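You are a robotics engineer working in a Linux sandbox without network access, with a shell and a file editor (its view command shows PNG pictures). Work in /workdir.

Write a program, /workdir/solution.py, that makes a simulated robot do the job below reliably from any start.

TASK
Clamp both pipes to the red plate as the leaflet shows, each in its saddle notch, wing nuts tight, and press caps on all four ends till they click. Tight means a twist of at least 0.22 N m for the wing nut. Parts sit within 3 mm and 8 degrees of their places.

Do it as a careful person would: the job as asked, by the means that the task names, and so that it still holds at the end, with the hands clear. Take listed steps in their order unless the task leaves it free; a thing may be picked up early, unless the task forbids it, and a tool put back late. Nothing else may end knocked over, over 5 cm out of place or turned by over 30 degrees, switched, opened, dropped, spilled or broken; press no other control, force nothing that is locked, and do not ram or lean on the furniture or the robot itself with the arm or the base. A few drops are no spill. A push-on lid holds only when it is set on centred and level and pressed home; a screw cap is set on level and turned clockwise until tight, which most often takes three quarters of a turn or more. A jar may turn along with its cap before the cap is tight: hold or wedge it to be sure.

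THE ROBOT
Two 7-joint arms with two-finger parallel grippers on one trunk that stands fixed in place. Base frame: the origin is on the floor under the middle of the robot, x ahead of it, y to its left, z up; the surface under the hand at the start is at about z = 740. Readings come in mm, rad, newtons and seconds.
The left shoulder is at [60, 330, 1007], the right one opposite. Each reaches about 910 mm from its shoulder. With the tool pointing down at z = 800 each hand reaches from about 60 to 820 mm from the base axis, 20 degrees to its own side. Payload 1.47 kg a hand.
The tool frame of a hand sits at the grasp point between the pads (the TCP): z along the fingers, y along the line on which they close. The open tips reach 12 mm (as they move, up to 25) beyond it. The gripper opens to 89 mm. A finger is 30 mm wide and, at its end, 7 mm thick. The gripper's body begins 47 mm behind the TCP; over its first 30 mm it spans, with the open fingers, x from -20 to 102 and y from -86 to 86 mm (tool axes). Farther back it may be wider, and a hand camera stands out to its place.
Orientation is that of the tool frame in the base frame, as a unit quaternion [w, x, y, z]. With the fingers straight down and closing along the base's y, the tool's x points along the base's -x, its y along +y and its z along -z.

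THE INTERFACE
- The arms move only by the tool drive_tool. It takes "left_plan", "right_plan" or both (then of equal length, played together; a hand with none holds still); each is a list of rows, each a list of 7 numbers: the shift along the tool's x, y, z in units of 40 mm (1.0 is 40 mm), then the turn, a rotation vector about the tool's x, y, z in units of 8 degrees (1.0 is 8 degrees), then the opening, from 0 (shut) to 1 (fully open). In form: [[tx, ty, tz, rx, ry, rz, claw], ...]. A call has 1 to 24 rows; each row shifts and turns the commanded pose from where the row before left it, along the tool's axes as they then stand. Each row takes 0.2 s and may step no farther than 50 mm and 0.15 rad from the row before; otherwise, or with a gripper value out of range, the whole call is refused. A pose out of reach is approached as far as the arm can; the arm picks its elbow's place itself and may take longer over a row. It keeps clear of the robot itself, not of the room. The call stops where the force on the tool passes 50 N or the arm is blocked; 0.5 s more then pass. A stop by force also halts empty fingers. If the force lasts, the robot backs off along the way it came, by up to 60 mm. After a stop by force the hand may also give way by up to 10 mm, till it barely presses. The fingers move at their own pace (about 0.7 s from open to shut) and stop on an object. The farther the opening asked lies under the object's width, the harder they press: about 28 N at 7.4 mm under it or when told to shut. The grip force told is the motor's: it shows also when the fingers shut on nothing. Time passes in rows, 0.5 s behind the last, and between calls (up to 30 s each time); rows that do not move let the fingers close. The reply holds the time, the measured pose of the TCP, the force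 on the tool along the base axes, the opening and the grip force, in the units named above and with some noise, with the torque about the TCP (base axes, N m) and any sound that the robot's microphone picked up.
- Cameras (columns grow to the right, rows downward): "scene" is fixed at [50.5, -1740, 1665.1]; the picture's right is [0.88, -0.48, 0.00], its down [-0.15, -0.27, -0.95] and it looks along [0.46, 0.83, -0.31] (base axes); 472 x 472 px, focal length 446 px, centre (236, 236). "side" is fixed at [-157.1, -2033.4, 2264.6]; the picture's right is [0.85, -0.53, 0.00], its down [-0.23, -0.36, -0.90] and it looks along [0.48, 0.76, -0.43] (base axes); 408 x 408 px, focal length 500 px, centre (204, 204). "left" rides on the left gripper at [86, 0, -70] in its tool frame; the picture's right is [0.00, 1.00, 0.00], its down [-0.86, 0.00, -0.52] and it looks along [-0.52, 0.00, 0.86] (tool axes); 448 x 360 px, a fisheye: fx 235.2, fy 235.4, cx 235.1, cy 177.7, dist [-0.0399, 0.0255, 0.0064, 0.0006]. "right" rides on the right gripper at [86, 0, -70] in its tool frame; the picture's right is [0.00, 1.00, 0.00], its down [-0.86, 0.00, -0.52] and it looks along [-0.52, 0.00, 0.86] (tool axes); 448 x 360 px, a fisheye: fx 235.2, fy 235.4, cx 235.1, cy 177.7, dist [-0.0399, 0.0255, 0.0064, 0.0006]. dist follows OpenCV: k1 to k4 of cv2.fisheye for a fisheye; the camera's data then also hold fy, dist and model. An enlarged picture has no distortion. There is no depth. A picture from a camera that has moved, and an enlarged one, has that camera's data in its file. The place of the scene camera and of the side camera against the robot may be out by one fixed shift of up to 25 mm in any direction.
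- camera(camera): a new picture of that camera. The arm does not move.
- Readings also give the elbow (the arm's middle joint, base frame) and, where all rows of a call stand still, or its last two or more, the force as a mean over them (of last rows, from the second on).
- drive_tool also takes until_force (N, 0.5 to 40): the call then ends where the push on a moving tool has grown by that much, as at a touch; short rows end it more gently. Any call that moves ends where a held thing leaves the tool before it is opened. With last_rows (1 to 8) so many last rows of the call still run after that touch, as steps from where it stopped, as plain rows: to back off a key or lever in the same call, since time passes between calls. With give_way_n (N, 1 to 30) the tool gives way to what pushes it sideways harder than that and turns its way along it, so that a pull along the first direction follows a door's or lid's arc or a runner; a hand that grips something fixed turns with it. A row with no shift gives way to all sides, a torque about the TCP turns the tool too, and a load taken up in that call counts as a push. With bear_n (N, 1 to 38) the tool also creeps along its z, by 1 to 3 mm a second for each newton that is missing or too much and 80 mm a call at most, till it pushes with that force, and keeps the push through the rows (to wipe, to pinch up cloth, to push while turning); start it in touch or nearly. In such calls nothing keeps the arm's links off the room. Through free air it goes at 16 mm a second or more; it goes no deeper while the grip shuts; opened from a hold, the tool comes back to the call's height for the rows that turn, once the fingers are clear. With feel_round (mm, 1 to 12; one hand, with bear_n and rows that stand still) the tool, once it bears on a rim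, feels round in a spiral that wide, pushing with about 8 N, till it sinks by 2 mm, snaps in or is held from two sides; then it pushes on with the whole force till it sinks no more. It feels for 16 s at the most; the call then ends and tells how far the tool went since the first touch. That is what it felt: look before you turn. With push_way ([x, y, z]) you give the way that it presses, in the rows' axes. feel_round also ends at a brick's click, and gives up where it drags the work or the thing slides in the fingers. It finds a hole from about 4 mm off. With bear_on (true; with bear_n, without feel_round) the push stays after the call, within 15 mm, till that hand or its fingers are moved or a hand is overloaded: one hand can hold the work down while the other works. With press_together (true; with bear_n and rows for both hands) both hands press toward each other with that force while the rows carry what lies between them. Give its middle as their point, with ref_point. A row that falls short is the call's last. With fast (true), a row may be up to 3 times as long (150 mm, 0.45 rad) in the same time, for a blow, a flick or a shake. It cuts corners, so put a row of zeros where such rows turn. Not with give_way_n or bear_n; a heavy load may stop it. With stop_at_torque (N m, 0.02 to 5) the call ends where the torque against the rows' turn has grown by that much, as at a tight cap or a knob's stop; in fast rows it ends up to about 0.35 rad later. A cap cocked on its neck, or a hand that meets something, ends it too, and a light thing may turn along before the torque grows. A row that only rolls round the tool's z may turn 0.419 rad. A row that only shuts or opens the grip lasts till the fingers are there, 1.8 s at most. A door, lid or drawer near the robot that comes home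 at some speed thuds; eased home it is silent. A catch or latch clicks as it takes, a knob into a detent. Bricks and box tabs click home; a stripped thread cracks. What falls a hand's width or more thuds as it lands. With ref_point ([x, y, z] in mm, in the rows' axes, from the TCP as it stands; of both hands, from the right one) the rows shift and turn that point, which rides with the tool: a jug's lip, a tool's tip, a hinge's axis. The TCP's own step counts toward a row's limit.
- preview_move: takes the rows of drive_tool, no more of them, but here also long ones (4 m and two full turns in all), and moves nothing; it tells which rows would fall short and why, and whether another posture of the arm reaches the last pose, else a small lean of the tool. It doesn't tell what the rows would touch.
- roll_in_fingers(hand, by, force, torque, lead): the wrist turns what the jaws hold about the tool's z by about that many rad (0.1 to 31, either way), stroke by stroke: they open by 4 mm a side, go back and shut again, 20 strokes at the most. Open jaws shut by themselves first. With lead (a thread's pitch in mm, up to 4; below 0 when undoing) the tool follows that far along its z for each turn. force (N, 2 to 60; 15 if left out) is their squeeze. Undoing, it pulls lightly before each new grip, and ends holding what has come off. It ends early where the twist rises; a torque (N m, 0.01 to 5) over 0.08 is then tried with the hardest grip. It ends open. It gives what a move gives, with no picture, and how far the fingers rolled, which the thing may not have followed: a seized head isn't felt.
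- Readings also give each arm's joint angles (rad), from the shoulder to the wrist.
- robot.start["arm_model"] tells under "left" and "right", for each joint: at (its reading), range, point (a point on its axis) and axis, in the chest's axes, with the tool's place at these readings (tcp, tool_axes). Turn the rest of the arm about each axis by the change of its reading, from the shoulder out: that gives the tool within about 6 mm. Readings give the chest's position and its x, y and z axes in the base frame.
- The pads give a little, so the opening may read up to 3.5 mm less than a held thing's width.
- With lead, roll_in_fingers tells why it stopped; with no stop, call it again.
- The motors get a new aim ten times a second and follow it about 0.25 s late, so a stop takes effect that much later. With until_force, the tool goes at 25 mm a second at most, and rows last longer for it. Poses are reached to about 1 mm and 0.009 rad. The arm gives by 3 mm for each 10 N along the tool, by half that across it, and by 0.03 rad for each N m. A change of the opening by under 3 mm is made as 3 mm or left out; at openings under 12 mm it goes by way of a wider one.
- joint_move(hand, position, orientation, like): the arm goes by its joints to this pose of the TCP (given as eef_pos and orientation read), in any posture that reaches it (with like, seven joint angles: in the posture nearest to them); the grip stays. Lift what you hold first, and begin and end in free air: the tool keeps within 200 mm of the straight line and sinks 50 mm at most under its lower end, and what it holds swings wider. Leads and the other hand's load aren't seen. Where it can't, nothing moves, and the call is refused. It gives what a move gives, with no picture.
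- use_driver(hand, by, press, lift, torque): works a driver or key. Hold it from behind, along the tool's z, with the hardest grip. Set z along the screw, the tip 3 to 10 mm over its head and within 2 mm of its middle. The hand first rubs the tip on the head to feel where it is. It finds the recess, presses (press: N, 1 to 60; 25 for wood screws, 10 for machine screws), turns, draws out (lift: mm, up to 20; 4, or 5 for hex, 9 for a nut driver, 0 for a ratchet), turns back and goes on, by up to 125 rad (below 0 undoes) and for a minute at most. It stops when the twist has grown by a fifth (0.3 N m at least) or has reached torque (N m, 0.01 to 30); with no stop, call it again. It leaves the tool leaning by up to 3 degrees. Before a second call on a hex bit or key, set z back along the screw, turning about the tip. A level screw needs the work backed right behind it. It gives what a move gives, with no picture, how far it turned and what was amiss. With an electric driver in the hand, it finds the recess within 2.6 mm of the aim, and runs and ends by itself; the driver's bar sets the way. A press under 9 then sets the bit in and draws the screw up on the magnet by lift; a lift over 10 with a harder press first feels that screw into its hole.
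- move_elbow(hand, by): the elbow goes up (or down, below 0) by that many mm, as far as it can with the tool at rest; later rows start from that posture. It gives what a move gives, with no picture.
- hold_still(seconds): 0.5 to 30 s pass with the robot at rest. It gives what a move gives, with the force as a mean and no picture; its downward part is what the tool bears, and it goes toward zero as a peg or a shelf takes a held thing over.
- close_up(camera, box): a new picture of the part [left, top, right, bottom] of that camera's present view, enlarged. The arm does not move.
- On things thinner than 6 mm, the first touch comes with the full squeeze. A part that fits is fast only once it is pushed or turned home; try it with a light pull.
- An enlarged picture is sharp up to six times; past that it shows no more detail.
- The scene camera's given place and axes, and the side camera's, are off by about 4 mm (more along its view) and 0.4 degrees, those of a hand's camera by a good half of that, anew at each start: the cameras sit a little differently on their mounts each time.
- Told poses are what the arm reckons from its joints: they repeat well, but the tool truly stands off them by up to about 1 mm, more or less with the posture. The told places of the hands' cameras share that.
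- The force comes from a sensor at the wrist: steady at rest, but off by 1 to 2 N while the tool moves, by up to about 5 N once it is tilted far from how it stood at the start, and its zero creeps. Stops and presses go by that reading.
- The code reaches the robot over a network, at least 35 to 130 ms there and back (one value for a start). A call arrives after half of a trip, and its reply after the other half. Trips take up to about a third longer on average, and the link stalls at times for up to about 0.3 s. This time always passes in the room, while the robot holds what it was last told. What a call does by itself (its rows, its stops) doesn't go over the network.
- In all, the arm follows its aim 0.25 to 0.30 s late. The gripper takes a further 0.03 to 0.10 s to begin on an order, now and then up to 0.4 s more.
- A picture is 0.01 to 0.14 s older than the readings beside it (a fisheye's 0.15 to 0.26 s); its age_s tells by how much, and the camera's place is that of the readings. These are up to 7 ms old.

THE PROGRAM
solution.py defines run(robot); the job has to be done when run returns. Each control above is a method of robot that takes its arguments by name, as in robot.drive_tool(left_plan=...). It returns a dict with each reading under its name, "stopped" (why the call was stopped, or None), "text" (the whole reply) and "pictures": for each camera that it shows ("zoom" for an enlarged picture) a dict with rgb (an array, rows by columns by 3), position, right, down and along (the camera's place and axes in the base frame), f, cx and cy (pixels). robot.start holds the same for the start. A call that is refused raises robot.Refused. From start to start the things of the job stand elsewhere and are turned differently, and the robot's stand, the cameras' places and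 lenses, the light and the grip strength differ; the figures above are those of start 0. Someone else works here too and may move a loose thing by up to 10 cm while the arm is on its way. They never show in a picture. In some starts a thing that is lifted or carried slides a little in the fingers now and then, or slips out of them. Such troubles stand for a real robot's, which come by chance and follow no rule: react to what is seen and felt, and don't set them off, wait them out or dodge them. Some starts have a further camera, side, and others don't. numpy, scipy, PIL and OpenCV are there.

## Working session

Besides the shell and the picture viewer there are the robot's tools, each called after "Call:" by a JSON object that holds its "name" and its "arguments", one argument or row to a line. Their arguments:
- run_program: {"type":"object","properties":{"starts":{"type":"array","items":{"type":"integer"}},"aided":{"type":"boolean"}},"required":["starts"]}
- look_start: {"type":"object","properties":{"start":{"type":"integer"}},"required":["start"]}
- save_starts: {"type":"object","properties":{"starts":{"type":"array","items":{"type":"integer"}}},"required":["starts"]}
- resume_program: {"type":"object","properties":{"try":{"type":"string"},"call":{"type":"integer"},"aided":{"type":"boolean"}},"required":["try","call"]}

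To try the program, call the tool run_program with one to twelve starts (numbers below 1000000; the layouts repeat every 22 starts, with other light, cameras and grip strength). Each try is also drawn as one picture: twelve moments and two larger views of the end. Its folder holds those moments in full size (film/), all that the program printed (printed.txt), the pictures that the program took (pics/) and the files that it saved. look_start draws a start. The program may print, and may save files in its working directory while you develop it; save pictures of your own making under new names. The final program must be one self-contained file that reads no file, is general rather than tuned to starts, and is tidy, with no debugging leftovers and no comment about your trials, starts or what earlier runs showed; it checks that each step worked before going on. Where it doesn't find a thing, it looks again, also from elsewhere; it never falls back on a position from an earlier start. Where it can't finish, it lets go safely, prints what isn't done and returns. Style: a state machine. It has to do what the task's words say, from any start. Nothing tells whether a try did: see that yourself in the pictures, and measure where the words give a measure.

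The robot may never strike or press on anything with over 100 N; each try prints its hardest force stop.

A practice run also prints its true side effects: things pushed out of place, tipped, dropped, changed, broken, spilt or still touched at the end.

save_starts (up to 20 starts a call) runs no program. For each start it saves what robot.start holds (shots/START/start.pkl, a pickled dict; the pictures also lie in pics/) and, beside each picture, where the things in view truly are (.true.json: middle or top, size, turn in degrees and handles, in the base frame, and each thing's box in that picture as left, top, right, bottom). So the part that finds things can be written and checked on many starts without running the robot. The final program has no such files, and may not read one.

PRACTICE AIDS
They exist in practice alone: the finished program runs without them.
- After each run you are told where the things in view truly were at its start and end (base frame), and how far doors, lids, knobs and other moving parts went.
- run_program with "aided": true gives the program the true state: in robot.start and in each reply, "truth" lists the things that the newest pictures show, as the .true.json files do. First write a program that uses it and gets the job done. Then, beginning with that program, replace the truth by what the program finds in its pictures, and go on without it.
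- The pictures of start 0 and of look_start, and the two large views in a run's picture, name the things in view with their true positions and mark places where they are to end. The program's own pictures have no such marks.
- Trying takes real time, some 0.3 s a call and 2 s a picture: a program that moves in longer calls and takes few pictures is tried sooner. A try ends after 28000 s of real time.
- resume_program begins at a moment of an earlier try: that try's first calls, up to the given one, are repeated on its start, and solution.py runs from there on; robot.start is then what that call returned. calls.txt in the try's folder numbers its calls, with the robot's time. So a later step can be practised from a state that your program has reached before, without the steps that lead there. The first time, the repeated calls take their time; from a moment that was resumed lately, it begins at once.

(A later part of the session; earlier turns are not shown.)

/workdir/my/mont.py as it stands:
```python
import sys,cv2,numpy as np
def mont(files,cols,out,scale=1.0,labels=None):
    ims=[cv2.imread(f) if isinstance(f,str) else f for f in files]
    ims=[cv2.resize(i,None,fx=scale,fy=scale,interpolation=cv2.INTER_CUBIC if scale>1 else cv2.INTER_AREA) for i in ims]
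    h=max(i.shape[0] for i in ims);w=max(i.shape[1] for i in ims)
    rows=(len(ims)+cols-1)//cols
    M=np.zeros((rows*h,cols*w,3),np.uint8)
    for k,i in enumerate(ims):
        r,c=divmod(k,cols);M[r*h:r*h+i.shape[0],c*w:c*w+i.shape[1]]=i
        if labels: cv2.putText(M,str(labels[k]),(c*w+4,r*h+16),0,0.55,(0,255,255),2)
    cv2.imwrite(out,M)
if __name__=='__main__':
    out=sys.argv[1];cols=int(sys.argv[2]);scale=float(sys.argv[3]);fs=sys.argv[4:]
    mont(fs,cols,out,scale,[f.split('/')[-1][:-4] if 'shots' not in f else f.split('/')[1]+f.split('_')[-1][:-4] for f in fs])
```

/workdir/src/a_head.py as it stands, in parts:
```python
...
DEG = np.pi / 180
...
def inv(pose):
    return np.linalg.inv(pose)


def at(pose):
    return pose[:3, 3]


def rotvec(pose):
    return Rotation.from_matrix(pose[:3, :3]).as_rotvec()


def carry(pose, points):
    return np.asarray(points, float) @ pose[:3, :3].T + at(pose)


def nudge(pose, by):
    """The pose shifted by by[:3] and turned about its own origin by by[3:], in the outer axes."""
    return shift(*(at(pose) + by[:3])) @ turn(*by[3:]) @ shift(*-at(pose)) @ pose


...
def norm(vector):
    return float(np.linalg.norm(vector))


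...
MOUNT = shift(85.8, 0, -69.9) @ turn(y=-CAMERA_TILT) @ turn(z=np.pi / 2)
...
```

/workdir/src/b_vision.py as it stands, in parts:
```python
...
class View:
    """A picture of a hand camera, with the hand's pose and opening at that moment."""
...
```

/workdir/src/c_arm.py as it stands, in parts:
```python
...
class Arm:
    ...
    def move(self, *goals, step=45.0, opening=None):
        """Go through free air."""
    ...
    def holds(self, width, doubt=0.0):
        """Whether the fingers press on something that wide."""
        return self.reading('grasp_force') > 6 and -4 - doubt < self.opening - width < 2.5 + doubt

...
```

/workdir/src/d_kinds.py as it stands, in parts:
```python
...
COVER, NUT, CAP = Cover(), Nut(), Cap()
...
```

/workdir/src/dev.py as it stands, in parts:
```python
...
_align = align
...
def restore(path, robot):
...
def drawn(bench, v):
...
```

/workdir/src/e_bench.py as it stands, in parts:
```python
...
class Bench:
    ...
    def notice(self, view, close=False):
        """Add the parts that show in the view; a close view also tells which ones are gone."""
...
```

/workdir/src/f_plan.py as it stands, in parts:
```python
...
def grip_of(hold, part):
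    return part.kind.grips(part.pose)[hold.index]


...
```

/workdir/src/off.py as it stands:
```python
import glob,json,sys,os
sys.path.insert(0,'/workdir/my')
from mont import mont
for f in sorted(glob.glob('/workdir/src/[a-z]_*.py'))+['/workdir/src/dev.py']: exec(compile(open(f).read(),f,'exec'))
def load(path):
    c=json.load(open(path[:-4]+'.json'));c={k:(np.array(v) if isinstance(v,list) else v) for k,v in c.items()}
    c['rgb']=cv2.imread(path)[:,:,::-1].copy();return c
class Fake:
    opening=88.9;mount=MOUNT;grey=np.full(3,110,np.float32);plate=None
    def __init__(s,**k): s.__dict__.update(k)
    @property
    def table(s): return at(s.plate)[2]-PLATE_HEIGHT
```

```bash
cd /workdir/runs; for s in 0 1 4; do echo == $s; sed -n '/take cap/,$p' 024_start$s/printed.txt | cut -c1-150 | head -42; done
```

```text
== 0
[558 t121] take cap [ 419. -280.  759.] [('r', 1, 14, 1.3)] > press_cap [471. 106. 784.]
[563 t124] press_cap 
    held cap d [-0.22  0.01 -0.15] r [-0. -0.  0.] 0.86
    hexagon d [1.64 1.32 0.  ] r [-0. -0. -0.] 0.99
      start [-13.72  -1.05  -0.61] [ 0.    0.23 -0.14] [-0.5  0.6 -0.3] 20.3 956.0 [] None []
      6 [-10.18  -0.04   0.21] [-0.11  0.11  0.2 ] [-4.3 -0.9  1.4] 20.3 957.6 [] None []
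      12 [-2.3  -0.5   0.55] [ 0.11 -0.11  0.09] [ 0.   2.4 -0.4] 20.3 959.3 [] None []
      18 [-0.69 -0.16  0.37] [-0.46  1.03  0.32] [-18.   -5.8   9.5] 20.3 960.9 [] None []
      25 [ 0.31 -0.16  0.28] [-0.69  1.6   0.2 ] [-26.1  -9.2  12.1] 20.3 962.5 ['heard: snap'] None ['heard']
      32 [ 0.56 -0.02  0.01] [-0.91  2.06  0.32] [-31.  -11.7  14.5] 20.3 964.1 [] None []
      38 [ 3.84  0.09 -1.14] [-1.14  2.41  0.32] [-38.4 -14.4  15.2] 20.6 965.7 [] None []
    short 21.02
    check cap d [0.93 1.55 0.3 ] r [ 0.    0.   -1.57] 0.87
[588 t129] take cap [ 417. -323.  759.] [('r', 1, 14, 1.6)] > press_cap [471.  66. 784.]
[593 t132] press_cap 
    held cap d [0.56 0.01 0.47] r [-0. -0.  0.] 0.72
    hexagon d [-0.36  0.21  0.02] r [-0. -0. -0.] 1.00
      start [-14.04  -0.72  -0.15] [ 0.    0.23 -0.02] [-0.4  0.5 -0.5] 20.3 994.5 [] None []
      38 [ 3.62 -0.34 -1.81] [-1.71 10.56 -0.37] [-2.8  0.7  0. ] 20.3 998.8 ['heard: snap', 'stopped in row 5 (right hand): it sank and bears again, 
    check cap d [-0.96  0.38 -0.23] r [-0.   0.  -0.6] 0.86
[610 t137] take cap [ 414. -367.  759.] [('r', 1, 14, 2.3)] > press_cap [471. -64. 784.]
[615 t140] press_cap 
    held cap d [0.46 0.02 0.39] r [-0. -0.  0.] 0.68
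    held cap d [-0.46  0.    1.64] r [-0.01  2.44  0.01] 0.68
    hexagon d [-1.57  0.43  0.01] r [-0. -0. -0.] 1.00
      start [-13.67  -0.94  -0.11] [-0.   -0.15 -0.04] [-0.3  0.6 -0.2] 20.3 1023.1 [] None []
      10 [-1.15 -0.57 -1.19] [-5.05  2.5  -0.27] [-1.1  0.8 -0.5] 20.3 1040.6 ['heard: snap', 'stopped in row 5 (right hand): it sank and bears again,
      25 [-0.89 -0.36 -1.98] [-5.62  4.22 -0.03] [-24.8  -4.   10.8] 20.3 1042.2 [] None []
      38 [ 2.99 -0.84 -3.42] [-6.08  4.8  -0.02] [-37.2  -6.4  15.1] 20.3 1043.9 [] None []
    short 17.29
    check cap d [-2.45  0.8  -0.44] r [-0.    0.   -0.49] 0.86
check: the cap is not in its place
[632 t145] recover 
[635 t145] survey 
[661 t147] take cap [ 411. -411.  759.] [('r', 1, 14, 0.0)] > press_cap [471. -64. 784.]
[666 t150] press_cap 
    short 3.17
    held cap d [0.02 0.57 0.01] r [-0. -0.  0.] 0.18
    held cap d [-2.32 -0.05 -5.78] r [0.   4.33 0.15] 0.50
    hexagon d [-1.47  0.39  0.01] r [-0. -0. -0.] 0.69
    short 4.17
    short 3.68
== 1
[507 t115] take cap [ 499. -366.  758.] [('r', 1, 14, 1.9)] > press_cap [422.  56. 782.]
[512 t118] press_cap 
    held cap d [0.18 0.1  0.17] r [-0. -0.  0.] 0.69
    held cap d [-1.7   0.03  2.13] r [-0.01  1.66 -0.02] 0.72
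    hexagon d [-0.75 -0.02  0.01] r [ 0. -0. -0.] 0.99
      start [-13.49  -0.9    0.07] [ 0.11  0.06 -0.01] [ 0.  -0.5 -0.3] 20.3 824.8 [] None []
      6 [-2.47 -0.59 -0.46] [0.11 0.28 0.1 ] [-2.7  0.4 -2. ] 20.3 826.4 [] None []
      12 [-2.14 -0.39 -0.82] [-0.23  0.74  0.33] [-11.9  -2.5   1.7] 20.3 827.9 [] None []
      18 [-1.62 -0.16 -1.37] [-0.46  1.2   0.45] [-18.3  -5.    5. ] 20.3 829.5 [] None []
      25 [ 2.25 -0.13 -2.51] [-0.69  1.54  0.57] [-21.2  -4.5   4.4] 20.3 831.0 ['heard: snap'] None ['heard']
      32 [ 3.02 -0.46 -2.65] [-1.03  1.89  0.58] [-32.6  -8.1   8.4] 20.3 832.6 [] None []
      38 [ 3.09 -0.45 -2.68] [-1.26  2.24  0.58] [-38.6 -10.4  10.7] 20.3 834.1 [] None []
    short 21.59
    check cap d [-1.27  0.69 -0.2 ] r [-0.    0.   -0.11] 0.83
[536 t124] take cap [ 517. -407.  758.] [('r', 1, 14, 1.8)] > press_cap [422.  16. 782.]
[541 t127] press_cap 
    held cap d [0.29 0.04 0.26] r [-0. -0.  0.] 0.62
    held cap d [-1.76  0.01  2.24] r [ 0.01  0.46 -0.11] 0.74
    hexagon d [-0.38  0.46  0.01] r [-0. -0. -0.] 1.00
      start [-13.63  -0.13   0.61] [ 0.01  0.11 -0.26] [ 0.4 -0.3 -0.6] 20.3 862.0 [] None []
      38 [ 2.03 -0.29 -3.23] [-3.77  8.73 -0.25] [-4.2 -0.9 -0.3] 20.3 873.3 ['heard: snap', 'stopped in row 5 (right hand): it sank and bears again, 
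    check cap d [-1.13  0.95 -0.1 ] r [ 0.    0.   -0.45] 0.86
[558 t133] take cap [ 534. -447.  758.] [('r', 1, 14, 2.1)] > press_cap [ 422. -114.  782.]
[563 t136] press_cap 
    held cap d [0.09 0.04 0.09] r [-0.  0.  0.] 0.57
    held cap d [-2.    0.02  2.28] r [-0.    2.42 -0.08] 0.66
    hexagon d [-1.58  0.68  0.05] r [-0. -0. -0.] 0.99
      start [-13.15   0.2    0.05] [-0.23 -0.13  0.06] [-0.2 -0.5 -0.6] 20.3 897.7 [] None []
      10 [-1.58 -0.81 -1.29] [-1.37  2.05  0.31] [-4.9  2.4  3. ] 20.3 915.7 [] None ['the right tool went since the first touch']
      25 [ 2.18 -0.95 -3.48] [-2.74  3.2   0.23] [-21.    1.5   7.3] 20.3 917.2 [] None []
      38 [ 2.37 -1.01 -3.65] [-3.2   4.01  0.35] [-38.2   0.6  14.6] 20.3 918.8 [] None []
    short 18.33
    check cap d [-3.36  0.79 -0.36] r [-0.    0.    0.41] 0.83
check: the cap is not in its place
[580 t141] recover 
[583 t141] survey 
[609 t143] take cap [ 552. -487.  758.] [('r', 1, 14, 1.5)] > press_cap [ 422. -114.  782.]
[614 t146] press_cap 
    held cap d [-1.75 -0.24 -1.5 ] r [ 0. -0. -0.] 0.10
    held cap d [-2.47  0.06 -6.18] r [-0.01  2.74  0.05] 0.48
    hexagon d [-1.8   0.51  0.06] r [-0. -0. -0.] 0.84
    short 4.51
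== 4
[556 t126] take cap [ 506. -321.  759.] [('r', 1, 14, 1.2)] > press_cap [521.  55. 783.]
[561 t129] press_cap 
    held cap d [-0.09  0.02 -0.06] r [-0. -0.  0.] 0.81
    hexagon d [ 0.56 -0.06  0.05] r [-0. -0. -0.] 0.99
      start [-13.54   0.31  -0.55] [0.   0.11 0.07] [ 0.  -0.1 -0.1] 20.3 930.2 [] None []
      6 [-9.72  0.98 -0.59] [-0.11  0.34  0.18] [-5.6 -1.6  1.8] 20.3 931.8 [] None []
      12 [-2.5   1.04 -0.33] [-0.23  0.57  0.18] [-7.8 -2.6  3.4] 20.3 933.4 [] None []
      18 [-0.13  1.08 -0.14] [-0.46  1.26  0.3 ] [-17.1  -5.5   7.7] 20.3 935.0 [] None []
      25 [ 4.69  1.18 -1.67] [-0.69  1.49  0.18] [-23.6  -7.9   8.8] 20.3 936.7 [] None []
      32 [ 4.83  1.2  -1.74] [-1.14  1.95  0.07] [-33.1 -11.7  13. ] 20.3 938.3 [] None []
      38 [ 4.92  1.18 -1.79] [-1.26  2.29  0.18] [-38.4 -12.6  15.1] 20.3 939.9 [] None []
    short 18.92
    check cap d [-1.56  0.32 -0.45] r [-0.    0.   -0.47] 0.82
[585 t134] take cap [ 504. -365.  759.] [('r', 1, 14, 1.0)] > press_cap [521.  15. 783.]
[590 t137] press_cap 
    held cap d [0.17 0.09 0.16] r [-0. -0.  0.] 0.75
    hexagon d [-0.3  -0.53  0.05] r [-0. -0. -0.] 0.99
      start [-13.28   0.7   -0.44] [-0.   -0.11 -0.05] [-0.2 -0.1 -0.1] 20.3 967.9 [] None []
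      38 [ 4.2   0.42 -1.31] [-1.83  8.15 -0.16] [-2.4 -0.4  0.3] 20.3 971.5 ['stopped in row 5 (right hand): it sank and bears again, or is held from
    check cap d [-1.99 -0.32 -0.57] r [ 0.    0.   -0.42] 0.83
[607 t142] take cap [ 501. -408.  759.] [('r', 1, 14, 2.2)] > press_cap [ 521. -115.  783.]
[612 t145] press_cap 
    held cap d [0.02 0.05 0.03] r [ 0. -0.  0.] 0.67
    held cap d [-1.96  0.01  1.95] r [-0.    0.28 -0.02] 0.73
    hexagon d [-0.49 -0.8   0.05] r [-0. -0.  0.] 0.99
      start [-13.6    0.84  -0.21] [ 0.23 -0.17  0.09] [-0.3  0.  -0.1] 20.3 995.1 [] None []
      10 [-2.    1.21 -0.91] [0.11 0.63 0.2 ] [-5.7 -2.6 -2.9] 20.3 1013.0 [] None ['the right tool went since the first touch']
      25 [ 2.77  0.82 -2.45] [-0.69  1.78  0.32] [-23.6  -5.1   4. ] 20.3 1014.6 [] None []
      38 [ 2.87  0.78 -2.54] [-1.03  2.58  0.32] [-38.7  -7.8  10.8] 20.3 1016.2 [] None []
    short 18.84
    check cap d [-2.74 -0.46 -0.29] r [-0.    0.   -0.66] 0.82
check: the cap is not in its place
[628 t150] recover 
[631 t150] survey 
[657 t152] take cap [ 498. -453.  759.] [('r', 1, 14, 0.2)] > press_cap [ 521. -115.  783.]
[662 t155] press_cap 
    held cap d [-2.17  0.16 -1.85] r [-0.  0. -0.] 0.16
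    held cap d [-5.45  0.2  -2.8 ] r [-0.01 -0.8   0.06] 0.52
    hexagon d [-0.42 -0.81  0.07] r [-0. -0. -0.] 0.85
    short 7.71
    short 6.59
press_cap: the right arm fell short by 7 mm
```

```bash
cd /workdir/runs; for s in 0 1 4; do echo == $s; sed '/take cap/,$d' 024_start$s/printed.txt | grep -v '^\[.*\(slip_on\|lay_pipe\|set_down\|start_nut\|tighten\) $' | grep -v 'held\|enter' | cut -c1-120 | tail -52; done
```

```text
== 0
    check lower saddle d [ 0.03 -0.83  0.28] r [-0.    0.   -0.08] 0.81
[150 t40] take inner pipe [ 599. -271.  751.] [('r', 0, 14, 0.5)] > lay_pipe [489.   1. 784.]
take: the inner pipe has been moved
[152 t41] recover 
[155 t41] survey 
[178 t42] take inner pipe [ 666. -245.  751.] [('r', 1, 14, 2.8)] > lay_pipe [489.   1. 784.]
    seat 1.5 F [-3.44  0.28 -1.14] T [0.04, 0.0, -0.16] w 16.1 g 27.4 p [522.5  67.  806.5]
    check inner pipe d [-0.96  2.03  0.15] r [ 0.  -0.  -0.7] 1.00
[201 t48] take outer pipe [567. 275. 752.] [('l', 3, 14, 1.0), ('r', 10, 7, 13.8)] > lay_pipe [490.   1. 784.]
    seat 0.5 F [-3.27  3.38  0.07] T [0.1, -0.36, -0.02] w 16.1 g 28.0 p [521.2 106.3 801.9]
    check outer pipe d [-0.78  1.11 -0.08] r [-0.   -0.   -0.06] 0.70
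[233 t54] take upper saddle [441. 127. 741.] [('l', 11, 14, 1.0)] > slip_on [560.  86. 784.]
    seat 0.34 [-0.4 -0.2  0.8]
    check upper saddle d [ 0.56 -1.09  0.12] r [ 0.    0.   -0.34] 0.84
[253 t60] take upper saddle [427. 283. 741.] [('l', 0, 14, 0.0)] > slip_on [560. -84. 784.]
    seat -3.00 [-3.2  1.   6.6]
    check upper saddle d [ 0.07 -0.8   0.04] r [-0.    0.   -0.26] 0.85
[275 t66] take cover plate [ 426. -182.  758.] [('l', 0, 14, 1.0)] > slip_on [560.  86. 798.]
    seat -3.00 [-2.5  0.4  5.3]
    check cover plate d [ 0.48 -0.38  1.92] r [ 0.    0.   -0.85] 0.86
[296 t72] take cover plate [ 423. -230.  758.] [('l', 0, 14, 2.2)] > slip_on [560. -84. 798.]
    seat -3.00 [-1.2  1.1  5.4]
    check cover plate d [ 1.11 -0.38  1.79] r [-0.    0.   -0.14] 0.88
[316 t78] take wing nut [407.  49. 740.] [('l', 0, 14, 0.0)] > start_nut [560.  86. 816.]
    nut touch 2.78
    height 7.33
    height 6.66
    strokes 11 0.98
    0.30 3.80
    0.28 4.50
    0.42 4.50
    0.40 4.50
    0.48 4.50
    check wing nut d [-0.14  0.88  0.84] r [ 0.   -0.    1.96] 0.71
    variants 0.99 0.68
[413 t95] take wing nut [392. -33. 749.] [('r', 6, 14, 0.0)] > set_down [428.  -9. 745.]
[420 t98] recover 
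[423 t98] survey 
    variants 0.94 0.62
[446 t100] take wing nut [408. -13. 748.] [('r', 6, 14, 1.6)] > set_down [428.  -9. 745.]
    left 0.69
[466 t105] take wing nut [428.  -8. 739.] [('r', 1, 14, 0.0)] > start_nut [560. -84. 816.]
    nut touch 3.48
    height 6.49
    height 5.54
    strokes 11 -0.09
    0.28 3.80
    0.32 4.50
    0.27 4.50
    0.39 4.50
    0.46 4.50
    check wing nut d [-0.26  0.85 -0.49] r [ 0.   -0.    1.96] 0.94
== 1
[106 t27] take lower saddle [374. 482. 742.] [('l', 0, 14, 0.0)] > slip_on [ 509. -135.  770.]
    seat -3.00 [-0.5  0.6  3.5]
    check lower saddle d [ 0.12 -0.77 -0.48] r [-0.    0.    0.15] 0.86
[130 t33] take inner pipe [ 651. -320.  750.] [('r', 0, 14, 1.3)] > lay_pipe [440. -49. 782.]
    seat 3.2 F [-2.1  -1.11 -0.88] T [0.08, -0.01, -0.21] w 16.0 g 28.0 p [476.4  16.7 803.4]
    check inner pipe d [-0.52  0.71  0.36] r [-0.   -0.   -0.39] 0.99
[153 t39] take outer pipe [463. 284. 751.] [('l', 0, 14, 0.0), ('r', 9, 14, 6.1)] > lay_pipe [439. -50. 785.]
    seat -0.9 F [-2.    3.29  0.18] T [0.07, -0.26, -0.04] w 16.0 g 27.8 p [549.2  54.8 801.7]
    short 3.45
    check outer pipe d [-0.78  1.54 -0.63] r [-0.   -0.   -0.04] 0.71
[187 t46] take upper saddle [460.  99. 741.] [('l', 0, 14, 0.6)] > slip_on [509.  35. 785.]
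    seat -0.06 [0.  0.  0.1]
    check upper saddle d [-0.08  0.16 -0.33] r [ 0.   -0.    0.08] 0.83
[209 t52] take upper saddle [360. 218. 739.] [('r', 3, 14, 0.9)] > slip_on [ 511. -134.  783.]
    seat 1.28 [ 0.1 -0.7  0.9]
    check upper saddle d [ 0.1   0.53 -0.  ] r [-0.   0.   0.1] 0.91
[231 t58] take cover plate [ 461. -276.  757.] [('r', 0, 14, 0.0)] > set_down [361.  38. 742.]
    left 2.13
[249 t63] take cover plate [361.  37. 742.] [('l', 4, 14, 0.0)] > slip_on [509.  35. 799.]
    seat -3.00 [-1.4  0.9  6.2]
    check cover plate d [ 0.72 -0.11  1.49] r [-0.    0.   -0.57] 0.81
[274 t69] take cover plate [ 480. -320.  756.] [('r', 0, 14, 0.0)] > slip_on [ 511. -134.  796.]
    seat 1.60 [-0.1 -1.   0.7]
    check cover plate d [1.13 0.3  1.98] r [0.   0.   0.14] 0.82
[296 t75] take wing nut [396. -40. 740.] [('l', 0, 14, 0.0)] > start_nut [509.  35. 817.]
    nut touch 1.99
    height 6.73
    height 5.94
    strokes 11 0.35
    0.24 4.00
    0.30 4.50
    0.39 4.50
    0.42 4.50
    0.40 4.50
    0.58 4.50
    check wing nut d [0.   0.44 0.53] r [ 0.   -0.    1.62] 0.69
    variants 0.91 0.79
[392 t93] take wing nut [ 334. -122.  750.] [('l', 6, 14, 0.0)] > set_down [397. -40. 745.]
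    left 1.28
[410 t98] take wing nut [396. -39. 738.] [('r', 1, 14, 0.0)] > start_nut [ 511. -134.  814.]
    nut touch 3.25
    height 6.79
    height 5.79
    short 4.01
    strokes 11 0.36
    0.27 4.00
    0.26 4.50
    0.31 4.50
    0.38 4.50
    0.41 4.50
    0.52 4.50
    check wing nut d [-0.5   1.55 -0.37] r [ 0.   -0.    2.34] 0.93
== 4
    seat 0.8 F [-0.03  0.08 -0.01] T [-0.07, 0.07, 0.03] w 16.1 g 25.1 p [574.7  15.4 801.8]
    check inner pipe d [-0.33 -0.11  0.64] r [ 0.   -0.   -0.11] 1.00
[186 t51] take outer pipe [564. 246. 751.] [('l', 3, 14, 1.0), ('r', 10, 14, 8.0)] > lay_pipe [539. -50. 784.]
take: the outer pipe has been moved
[188 t52] recover 
[191 t52] survey 
[215 t53] take outer pipe [645. 213. 751.] [('l', 3, 14, 1.6)] > slide [645. 240. 751.]
[220 t56] slide 
[228 t57] take outer pipe [644. 240. 751.] [('l', 3, 14, 1.6), ('r', 11, 14, 10.1)] > lay_pipe [539. -50. 784.]
    short 3.03
    seat 2.1 F [-1.53  0.25  0.03] T [-0.05, -0.13, -0.15] w 16.1 g 24.9 p [572.7  55.  800.5]
    check outer pipe d [-1.06  0.06 -0.39] r [-0.   -0.   -0.62] 0.57
[259 t64] take upper saddle [457. 142. 741.] [('l', 0, 14, 0.0)] > slip_on [610.  35. 784.]
    seat -3.00 [-0.8 -0.9  4.4]
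    check upper saddle d [ 0.6  -0.7  -0.07] r [-0.    0.   -0.05] 1.00
    short 3.40
[284 t70] take upper saddle [464. 210. 740.] [('r', 3, 14, 2.4)] > slip_on [ 609. -135.  783.]
    seat 1.18 [0.1 0.1 0.5]
    check upper saddle d [ 1.02 -0.33  0.25] r [-0.    0.   -0.11] 0.92
[305 t76] take cover plate [ 513. -223.  757.] [('r', 4, 14, 0.0)] > slip_on [609.  35. 797.]
    seat -3.00 [-1.4 -2.2  5.5]
    check cover plate d [ 0.9  -0.2   2.01] r [0.   0.   0.04] 0.67
[325 t82] take cover plate [ 510. -271.  757.] [('r', 4, 14, 0.0)] > slip_on [ 609. -135.  797.]
    seat -3.00 [-3.1 -1.4  7. ]
    check cover plate d [-0.06  0.5   2.03] r [0.   0.   0.05] 0.71
    variants 1.00 0.62
[347 t89] take wing nut [442.   7. 749.] [('l', 6, 14, 0.0)] > set_down [438. -21. 745.]
    left -0.11
[366 t94] take wing nut [436.  57. 740.] [('l', 0, 14, 0.0)] > start_nut [610.  35. 816.]
    nut touch 2.25
    short 3.22
    height 6.46
    height 5.87
    strokes 11 0.32
    0.34 3.80
    0.27 4.50
    0.37 4.50
    0.49 4.50
    check wing nut d [ 0.16 -0.16  0.22] r [0.   0.   1.81] 0.73
[462 t110] take wing nut [436. -20. 739.] [('r', 1, 14, 0.0)] > start_nut [ 609. -135.  815.]
    nut touch 3.85
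    height 6.69
    height 5.68
    strokes 11 0.21
    0.24 4.50
    0.22 4.50
    0.28 4.50
    0.36 4.50
    0.40 4.50
    0.44 4.50
    0.47 4.50
    check wing nut d [-0.4  -0.39  0.  ] r [-0.   -0.    1.96] 0.96
```

View /workdir/runs/024_start3/film.png

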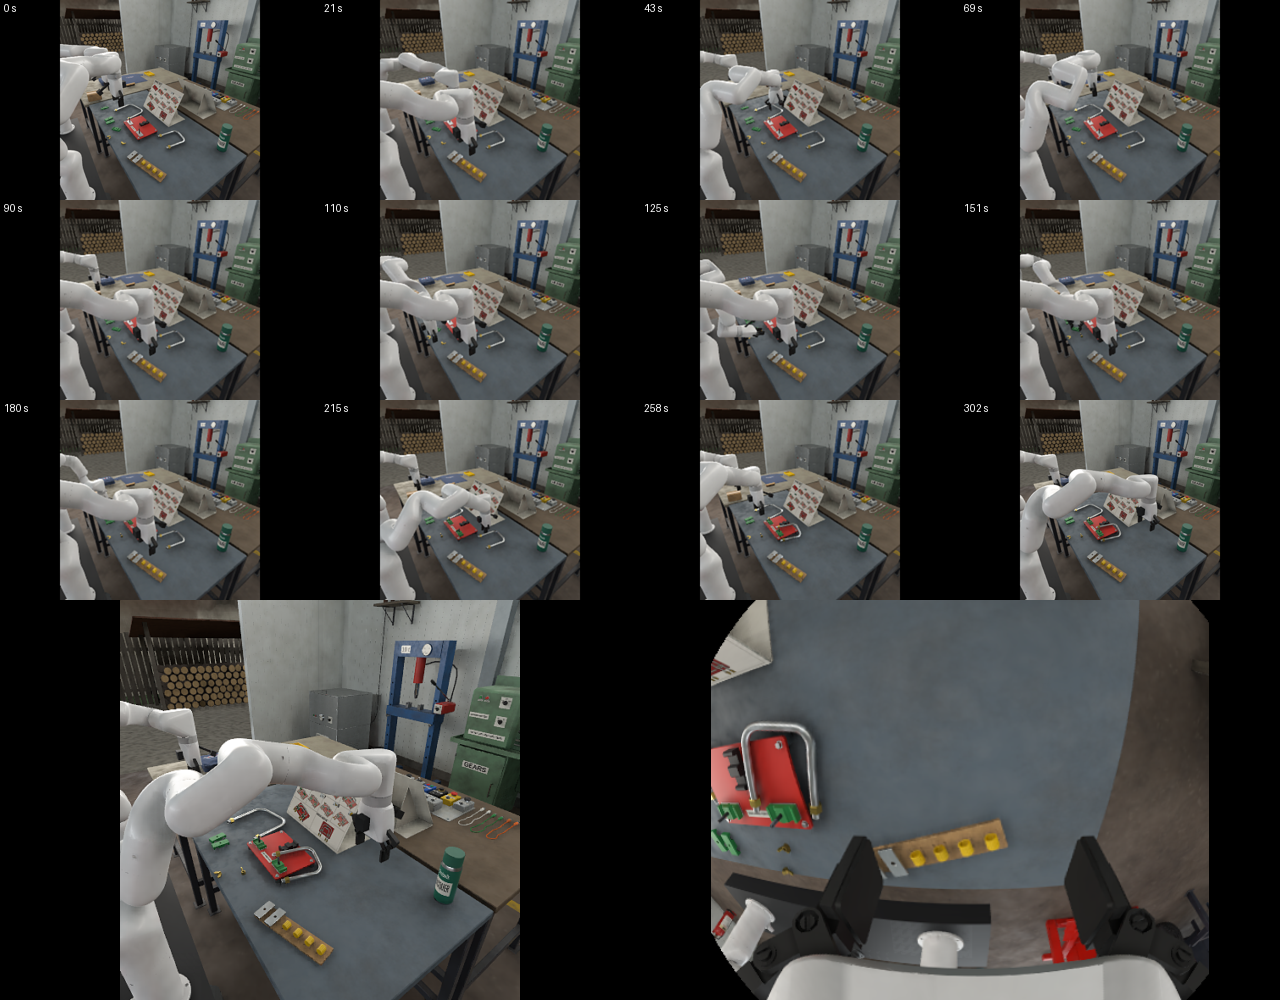

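```bash
cd /workdir/runs; sed -n '125,140p' 024_start3/calls.txt; ls 024_start3/pics | sed -n '100,200p' | grep png | tr '\n' ' '; grep -n -B3 -A3 'recover' 024_start0/printed.txt | cut -c1-170 | head -60
```

```text
125 210.9 s drive_tool
126 211.0 s camera
127 211.9 s close_up
128 212.1 s preview_move
129 214.7 s drive_tool
130 214.8 s close_up
131 216.0 s drive_tool
132 218.0 s drive_tool
133 219.0 s drive_tool
134 223.6 s drive_tool
135 225.0 s drive_tool
136 227.9 s drive_tool
137 228.9 s drive_tool
138 229.7 s drive_tool
139 231.9 s joint_move
140 234.7 s drive_tool
175_left.png 180_right.png 183_right.png 185_right.png 187_right.png 193_left.png 195_left.png 197_left.png 199_left.png 204_right.png 206_right.png 208_right.png 210_right.png 26-    check lower saddle d [ 0.03 -0.83  0.28] r [-0.    0.   -0.08] 0.81
27-[150 t40] take inner pipe [ 599. -271.  751.] [('r', 0, 14, 0.5)] > lay_pipe [489.   1. 784.]
28-take: the inner pipe has been moved
29:[152 t41] recover 
30-[155 t41] survey 
31-[178 t42] take inner pipe [ 666. -245.  751.] [('r', 1, 14, 2.8)] > lay_pipe [489.   1. 784.]
32-[183 t45] lay_pipe 
--
80-[413 t95] take wing nut [392. -33. 749.] [('r', 6, 14, 0.0)] > set_down [428.  -9. 745.]
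81-[418 t98] set_down 
82-set_down: the right arm was stopped: stopped in row 21 (right hand): the held thing left the tool; the commanded pose is now the measured one
83:[420 t98] recover 
84-[423 t98] survey 
85-    variants 0.94 0.62
86-[446 t100] take wing nut [408. -13. 748.] [('r', 6, 14, 1.6)] > set_down [428.  -9. 745.]
--
132-    short 17.29
133-    check cap d [-2.45  0.8  -0.44] r [-0.    0.   -0.49] 0.86
134-check: the cap is not in its place
135:[632 t145] recover 
136-[635 t145] survey 
137-[661 t147] take cap [ 411. -411.  759.] [('r', 1, 14, 0.0)] > press_cap [471. -64. 784.]
138-[666 t150] press_cap 
--
143-    short 4.17
144-    short 3.68
145-press_cap: the right arm fell short by 4 mm
146:[677 t153] recover 
147-STOP 677 end steps left 2
```

```bash
cd /workdir; cat > my/tl.py <<'E'
import sys,cv2,numpy as np
# usage: tl.py run:tile,tile ... -> my/a.png
ims=[]
for a in sys.argv[1:]:
    run,ts=a.split(':')
    for t in ts.split(','):
        r=t.split('-')
        for t in range(int(r[0]),int(r[-1])+1):
            M=cv2.imread(f'/workdir/runs/{run}/tiles{t//20:02d}.png');w=360
            r_,c=divmod(t%20,5); ims.append(M[r_*w:(r_+1)*w,c*w:(c+1)*w])
cols=min(5,len(ims))
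while len(ims)%cols: ims.append(np.zeros_like(ims[0]))
cv2.imwrite('/workdir/my/a.png',np.vstack([np.hstack(ims[i:i+cols]) for i in range(0,len(ims),cols)]))
E
python3 my/tl.py 024_start5:45,46,47,52,77 024_start6:80,81,82,83,97; sed -n '/303 t86/,/397/p' runs/024_start6/printed.txt | head -5; grep -c . runs/024_start6/calls.txt
```

```text
[303 t86] start_nut 
    held wing nut d [-0.34 -0.12 -0.3 ] r [ 0. -0.  0.] 1.00
    nut touch 3.54
    height 6.70
    height 5.67
501
```

View /workdir/my/a.png

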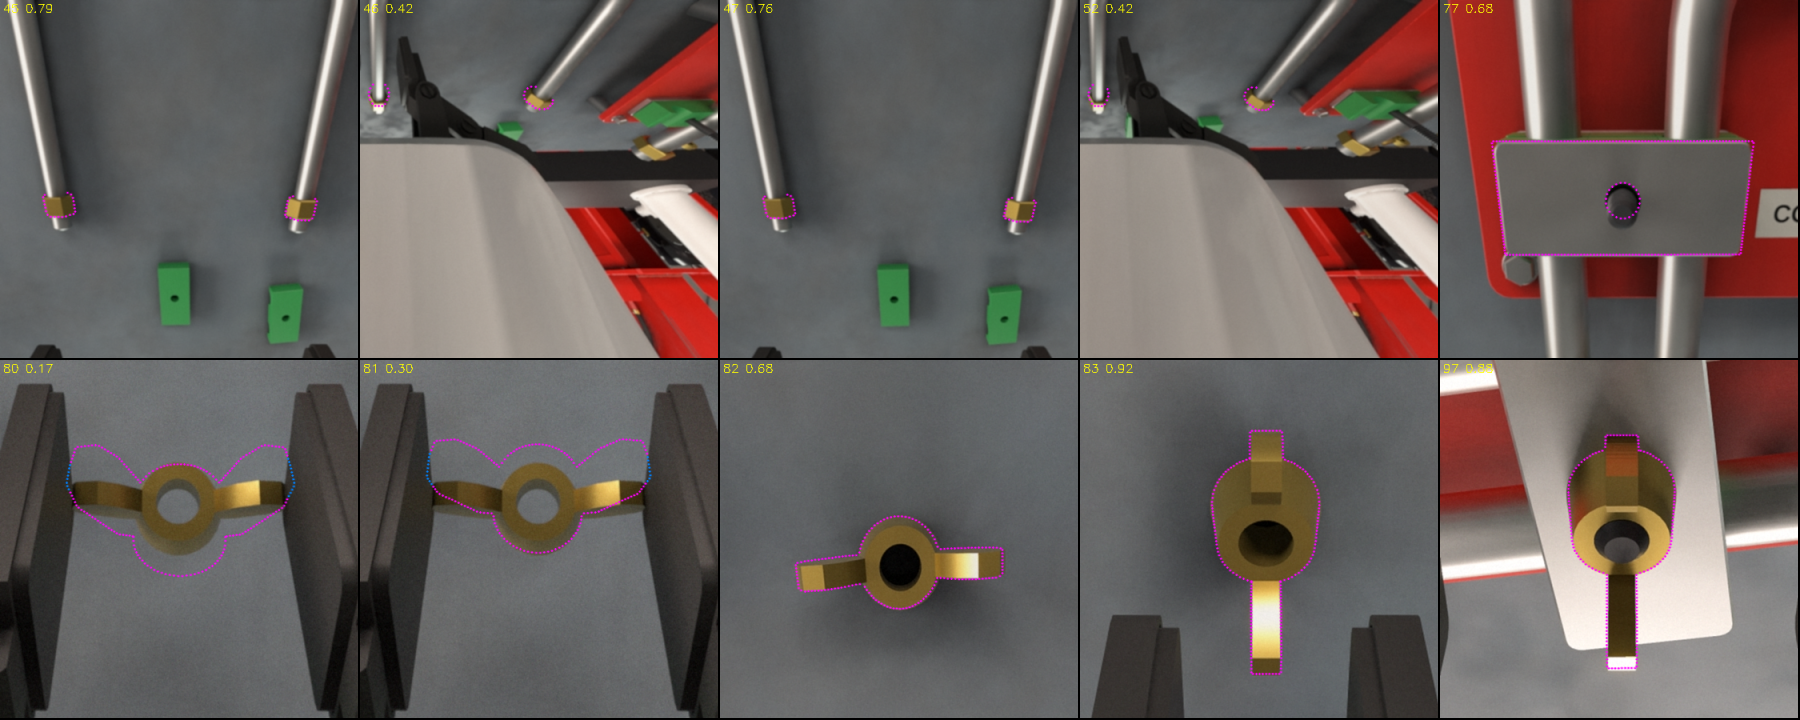

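```bash
cd /workdir/src; cat > t4.py <<'E'
exec(open('off.py').read())
b,views=restore('/workdir/runs/014_start19/bench.pkl',None)
b.loose=[]
for v in views[1:]: b.notice(v)
print(at(b.plate))
for p in b.loose: print(p.kind.name, carry(inv(b.plate),p.middle).round(), (rotvec(p.pose)/DEG).round())
ims=[cv2.resize(drawn(b,v),None,fx=1,fy=1) for v in views[1:9]]
cv2.imwrite('/workdir/my/a.png',np.vstack([np.hstack(ims[:4]),np.hstack(ims[4:8])]))
E
python3 t4.py; grep -l . /workdir/shots/19/* 2>/dev/null; ls /workdir/shots/19 /workdir/shots/19/pics
```

```text
[556.62   1.07 767.63]
cover plate [-197. -186.   -6.] [ 0.  0. 93.]
cover plate [-197. -233.   -6.] [ 0.  0. 93.]
wing nut [-204.  -65.  -19.] [-129.    0.  125.]
wing nut [-98. -63. -19.] [ 8. 92. -8.]
inner pipe [ -66. -277.  -15.] [-0.  1. 14.]
cap [-194. -329.   -9.] [0. 0. 0.]
cap [-193. -373.   -9.] [0. 0. 0.]
cap [-196. -284.   -9.] [ 0.  0. 10.]
cap [-191. -417.   -9.] [  0.   0. 170.]
lower saddle [-143.  117.  -21.] [  0.   0. 160.]
upper saddle [-175.  203.  -17.] [ 0.  0. 90.]
outer pipe [-46. 282. -15.] [-0.  1.  3.]
lower saddle [-160.  400.  -21.] [  0.   0. 110.]
upper saddle [-171.  274.  -17.] [ 0.  0. 90.]
/workdir/shots/19/start.pkl
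/workdir/shots/19:
pics
start.pkl

/workdir/shots/19/pics:
000_left.json
000_left.png
000_right.json
000_right.png
000_scene.json
000_scene.png
000_side.json
000_side.png
```

View /workdir/my/a.png

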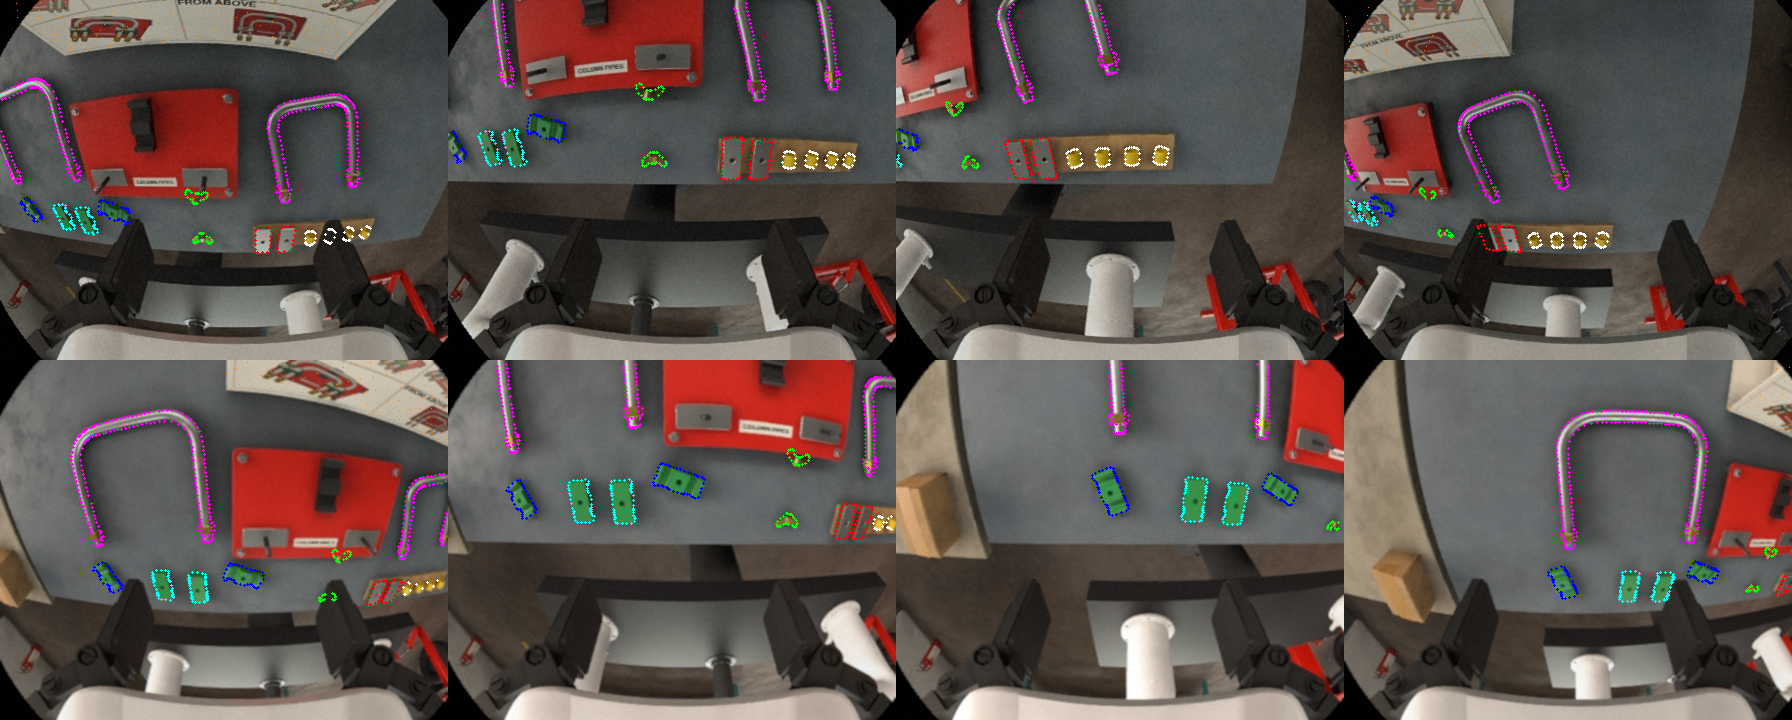

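```bash
cd /workdir/src; cat > t5.py <<'E'
exec(open('off.py').read())
import re
res={'cap':[], 'cover plate':[]}
for s in (0,1,4,5,6):
    d=f'/workdir/runs/024_start{s}/'
    zooms=sorted(glob.glob(d+'pics/*_zoom.png'))
    for f in sorted(glob.glob(d+'job*.pkl')):
        job,state=restore(f,None)
        if state not in('slip_on','press_cap') or job.part.kind not in (CAP,COVER): continue
        part=job.part; arm=job.arm; v0=part.view
        k=[i for i,z in enumerate(zooms) if norm(np.array(json.load(open(z[:-4]+'.json'))['position'])-at(v0.tool@MOUNT))<0.3]
        if not k: continue
        v1=View(load(zooms[k[-1]+1]),arm); v1.opening=grip_of(job.move.holds[0],part).width+job.move.holds[0].slack
        views=[v0,v1]; kind=part.kind
        def scale(x):
            return np.diag([1+x[6],1+x[7],1+x[7] if kind is CAP else 1,1])
        sight=list(itertools.product(views,kind.marks))
        def placing(x): return [inv(v.pose)@nudge(part.pose,x[:6])@scale(x) for v,_ in sight]
        x,sup=_align(sight,placing,(3,3,3,1e-6,1e-6,.1,.05,.05),(2,1,1))
        print(s,kind.name,at(part.pose).round(1),'d',x[:3],'scale',(x[6:]*100),round(sup,2))
E
python3 t5.py
```

```text
0 cover plate [ 425.5 -181.8  757.1] d [-0.06  0.06 -0.41] scale [1.84 0.25] 0.96
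0 cover plate [ 422.6 -230.   757.8] d [-0.04  0.01 -0.3 ] scale [1.63 0.16] 0.87
0 cap [ 419.2 -279.7  758.8] d [-0.01  0.01  0.06] scale [ 0.62 -0.49] 1.0
0 cap [ 416.4 -323.4  758.9] d [ 0.03 -0.    0.15] scale [ 0.51 -0.67] 0.99
0 cap [ 413.8 -367.2  758.7] d [ 0.   -0.    0.09] scale [ 0.74 -0.61] 1.0
0 cap [ 411.2 -411.2  758.8] d [ 0.04 -0.    0.16] scale [ 0.38 -0.56] 1.0
1 cover plate [360.8  37.2 742.1] d [-0.25  0.05 -0.13] scale [ 2.2  -0.52] 0.95
1 cover plate [ 479.8 -320.1  756. ] d [-0.21  0.25 -0.62] scale [2.74 0.33] 0.93
1 cap [ 499.5 -366.   758.5] d [0.21 0.04 0.39] scale [-1.02 -1.19] 0.92
1 cap [ 516.9 -406.7  758.2] d [0.01 0.   0.06] scale [ 0.21 -0.3 ] 0.97
1 cap [ 534.2 -447.1  758.3] d [0.15 0.03 0.31] scale [-0.48 -1.13] 0.94
1 cap [ 551.8 -487.3  758.2] d [ 0.02 -0.02  0.08] scale [ 0.41 -1.2 ] 0.99
4 cover plate [ 512.9 -222.9  756.6] d [-0.04 -0.07 -0.1 ] scale [-0.21  0.24] 0.95
4 cover plate [ 509.9 -270.8  757. ] d [ 0.04 -0.01  0.08] scale [-0.66 -0.23] 0.95
4 cap [ 506.4 -320.9  758.3] d [-0.15  0.   -0.2 ] scale [ 1.15 -0.01] 1.0
4 cap [ 503.9 -364.7  758.7] d [-0.12 -0.   -0.1 ] scale [ 1.48 -0.96] 1.0
4 cap [ 501.1 -408.5  758.8] d [-0.03 -0.02  0.04] scale [ 1.39 -1.46] 1.0
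4 cap [ 498.3 -452.6  758.6] d [-0.05  0.   -0.02] scale [ 0.76 -0.32] 1.0
5 cover plate [ 481.9 -148.6  757.8] d [ 0.01  0.01 -0.03] scale [0.25 0.08] 0.91
5 cover plate [ 472.7 -195.5  758.4] d [ 0.02 -0.08 -0.04] scale [-0.77 -0.16] 0.95
6 cover plate [ 425.2 -330.1  756.8] d [-0.01  0.01 -0.02] scale [ 0.36 -0.07] 0.94
6 cover plate [ 429.5 -377.8  756.2] d [ 0.07  0.1  -0.23] scale [1.08 0.62] 0.92
```

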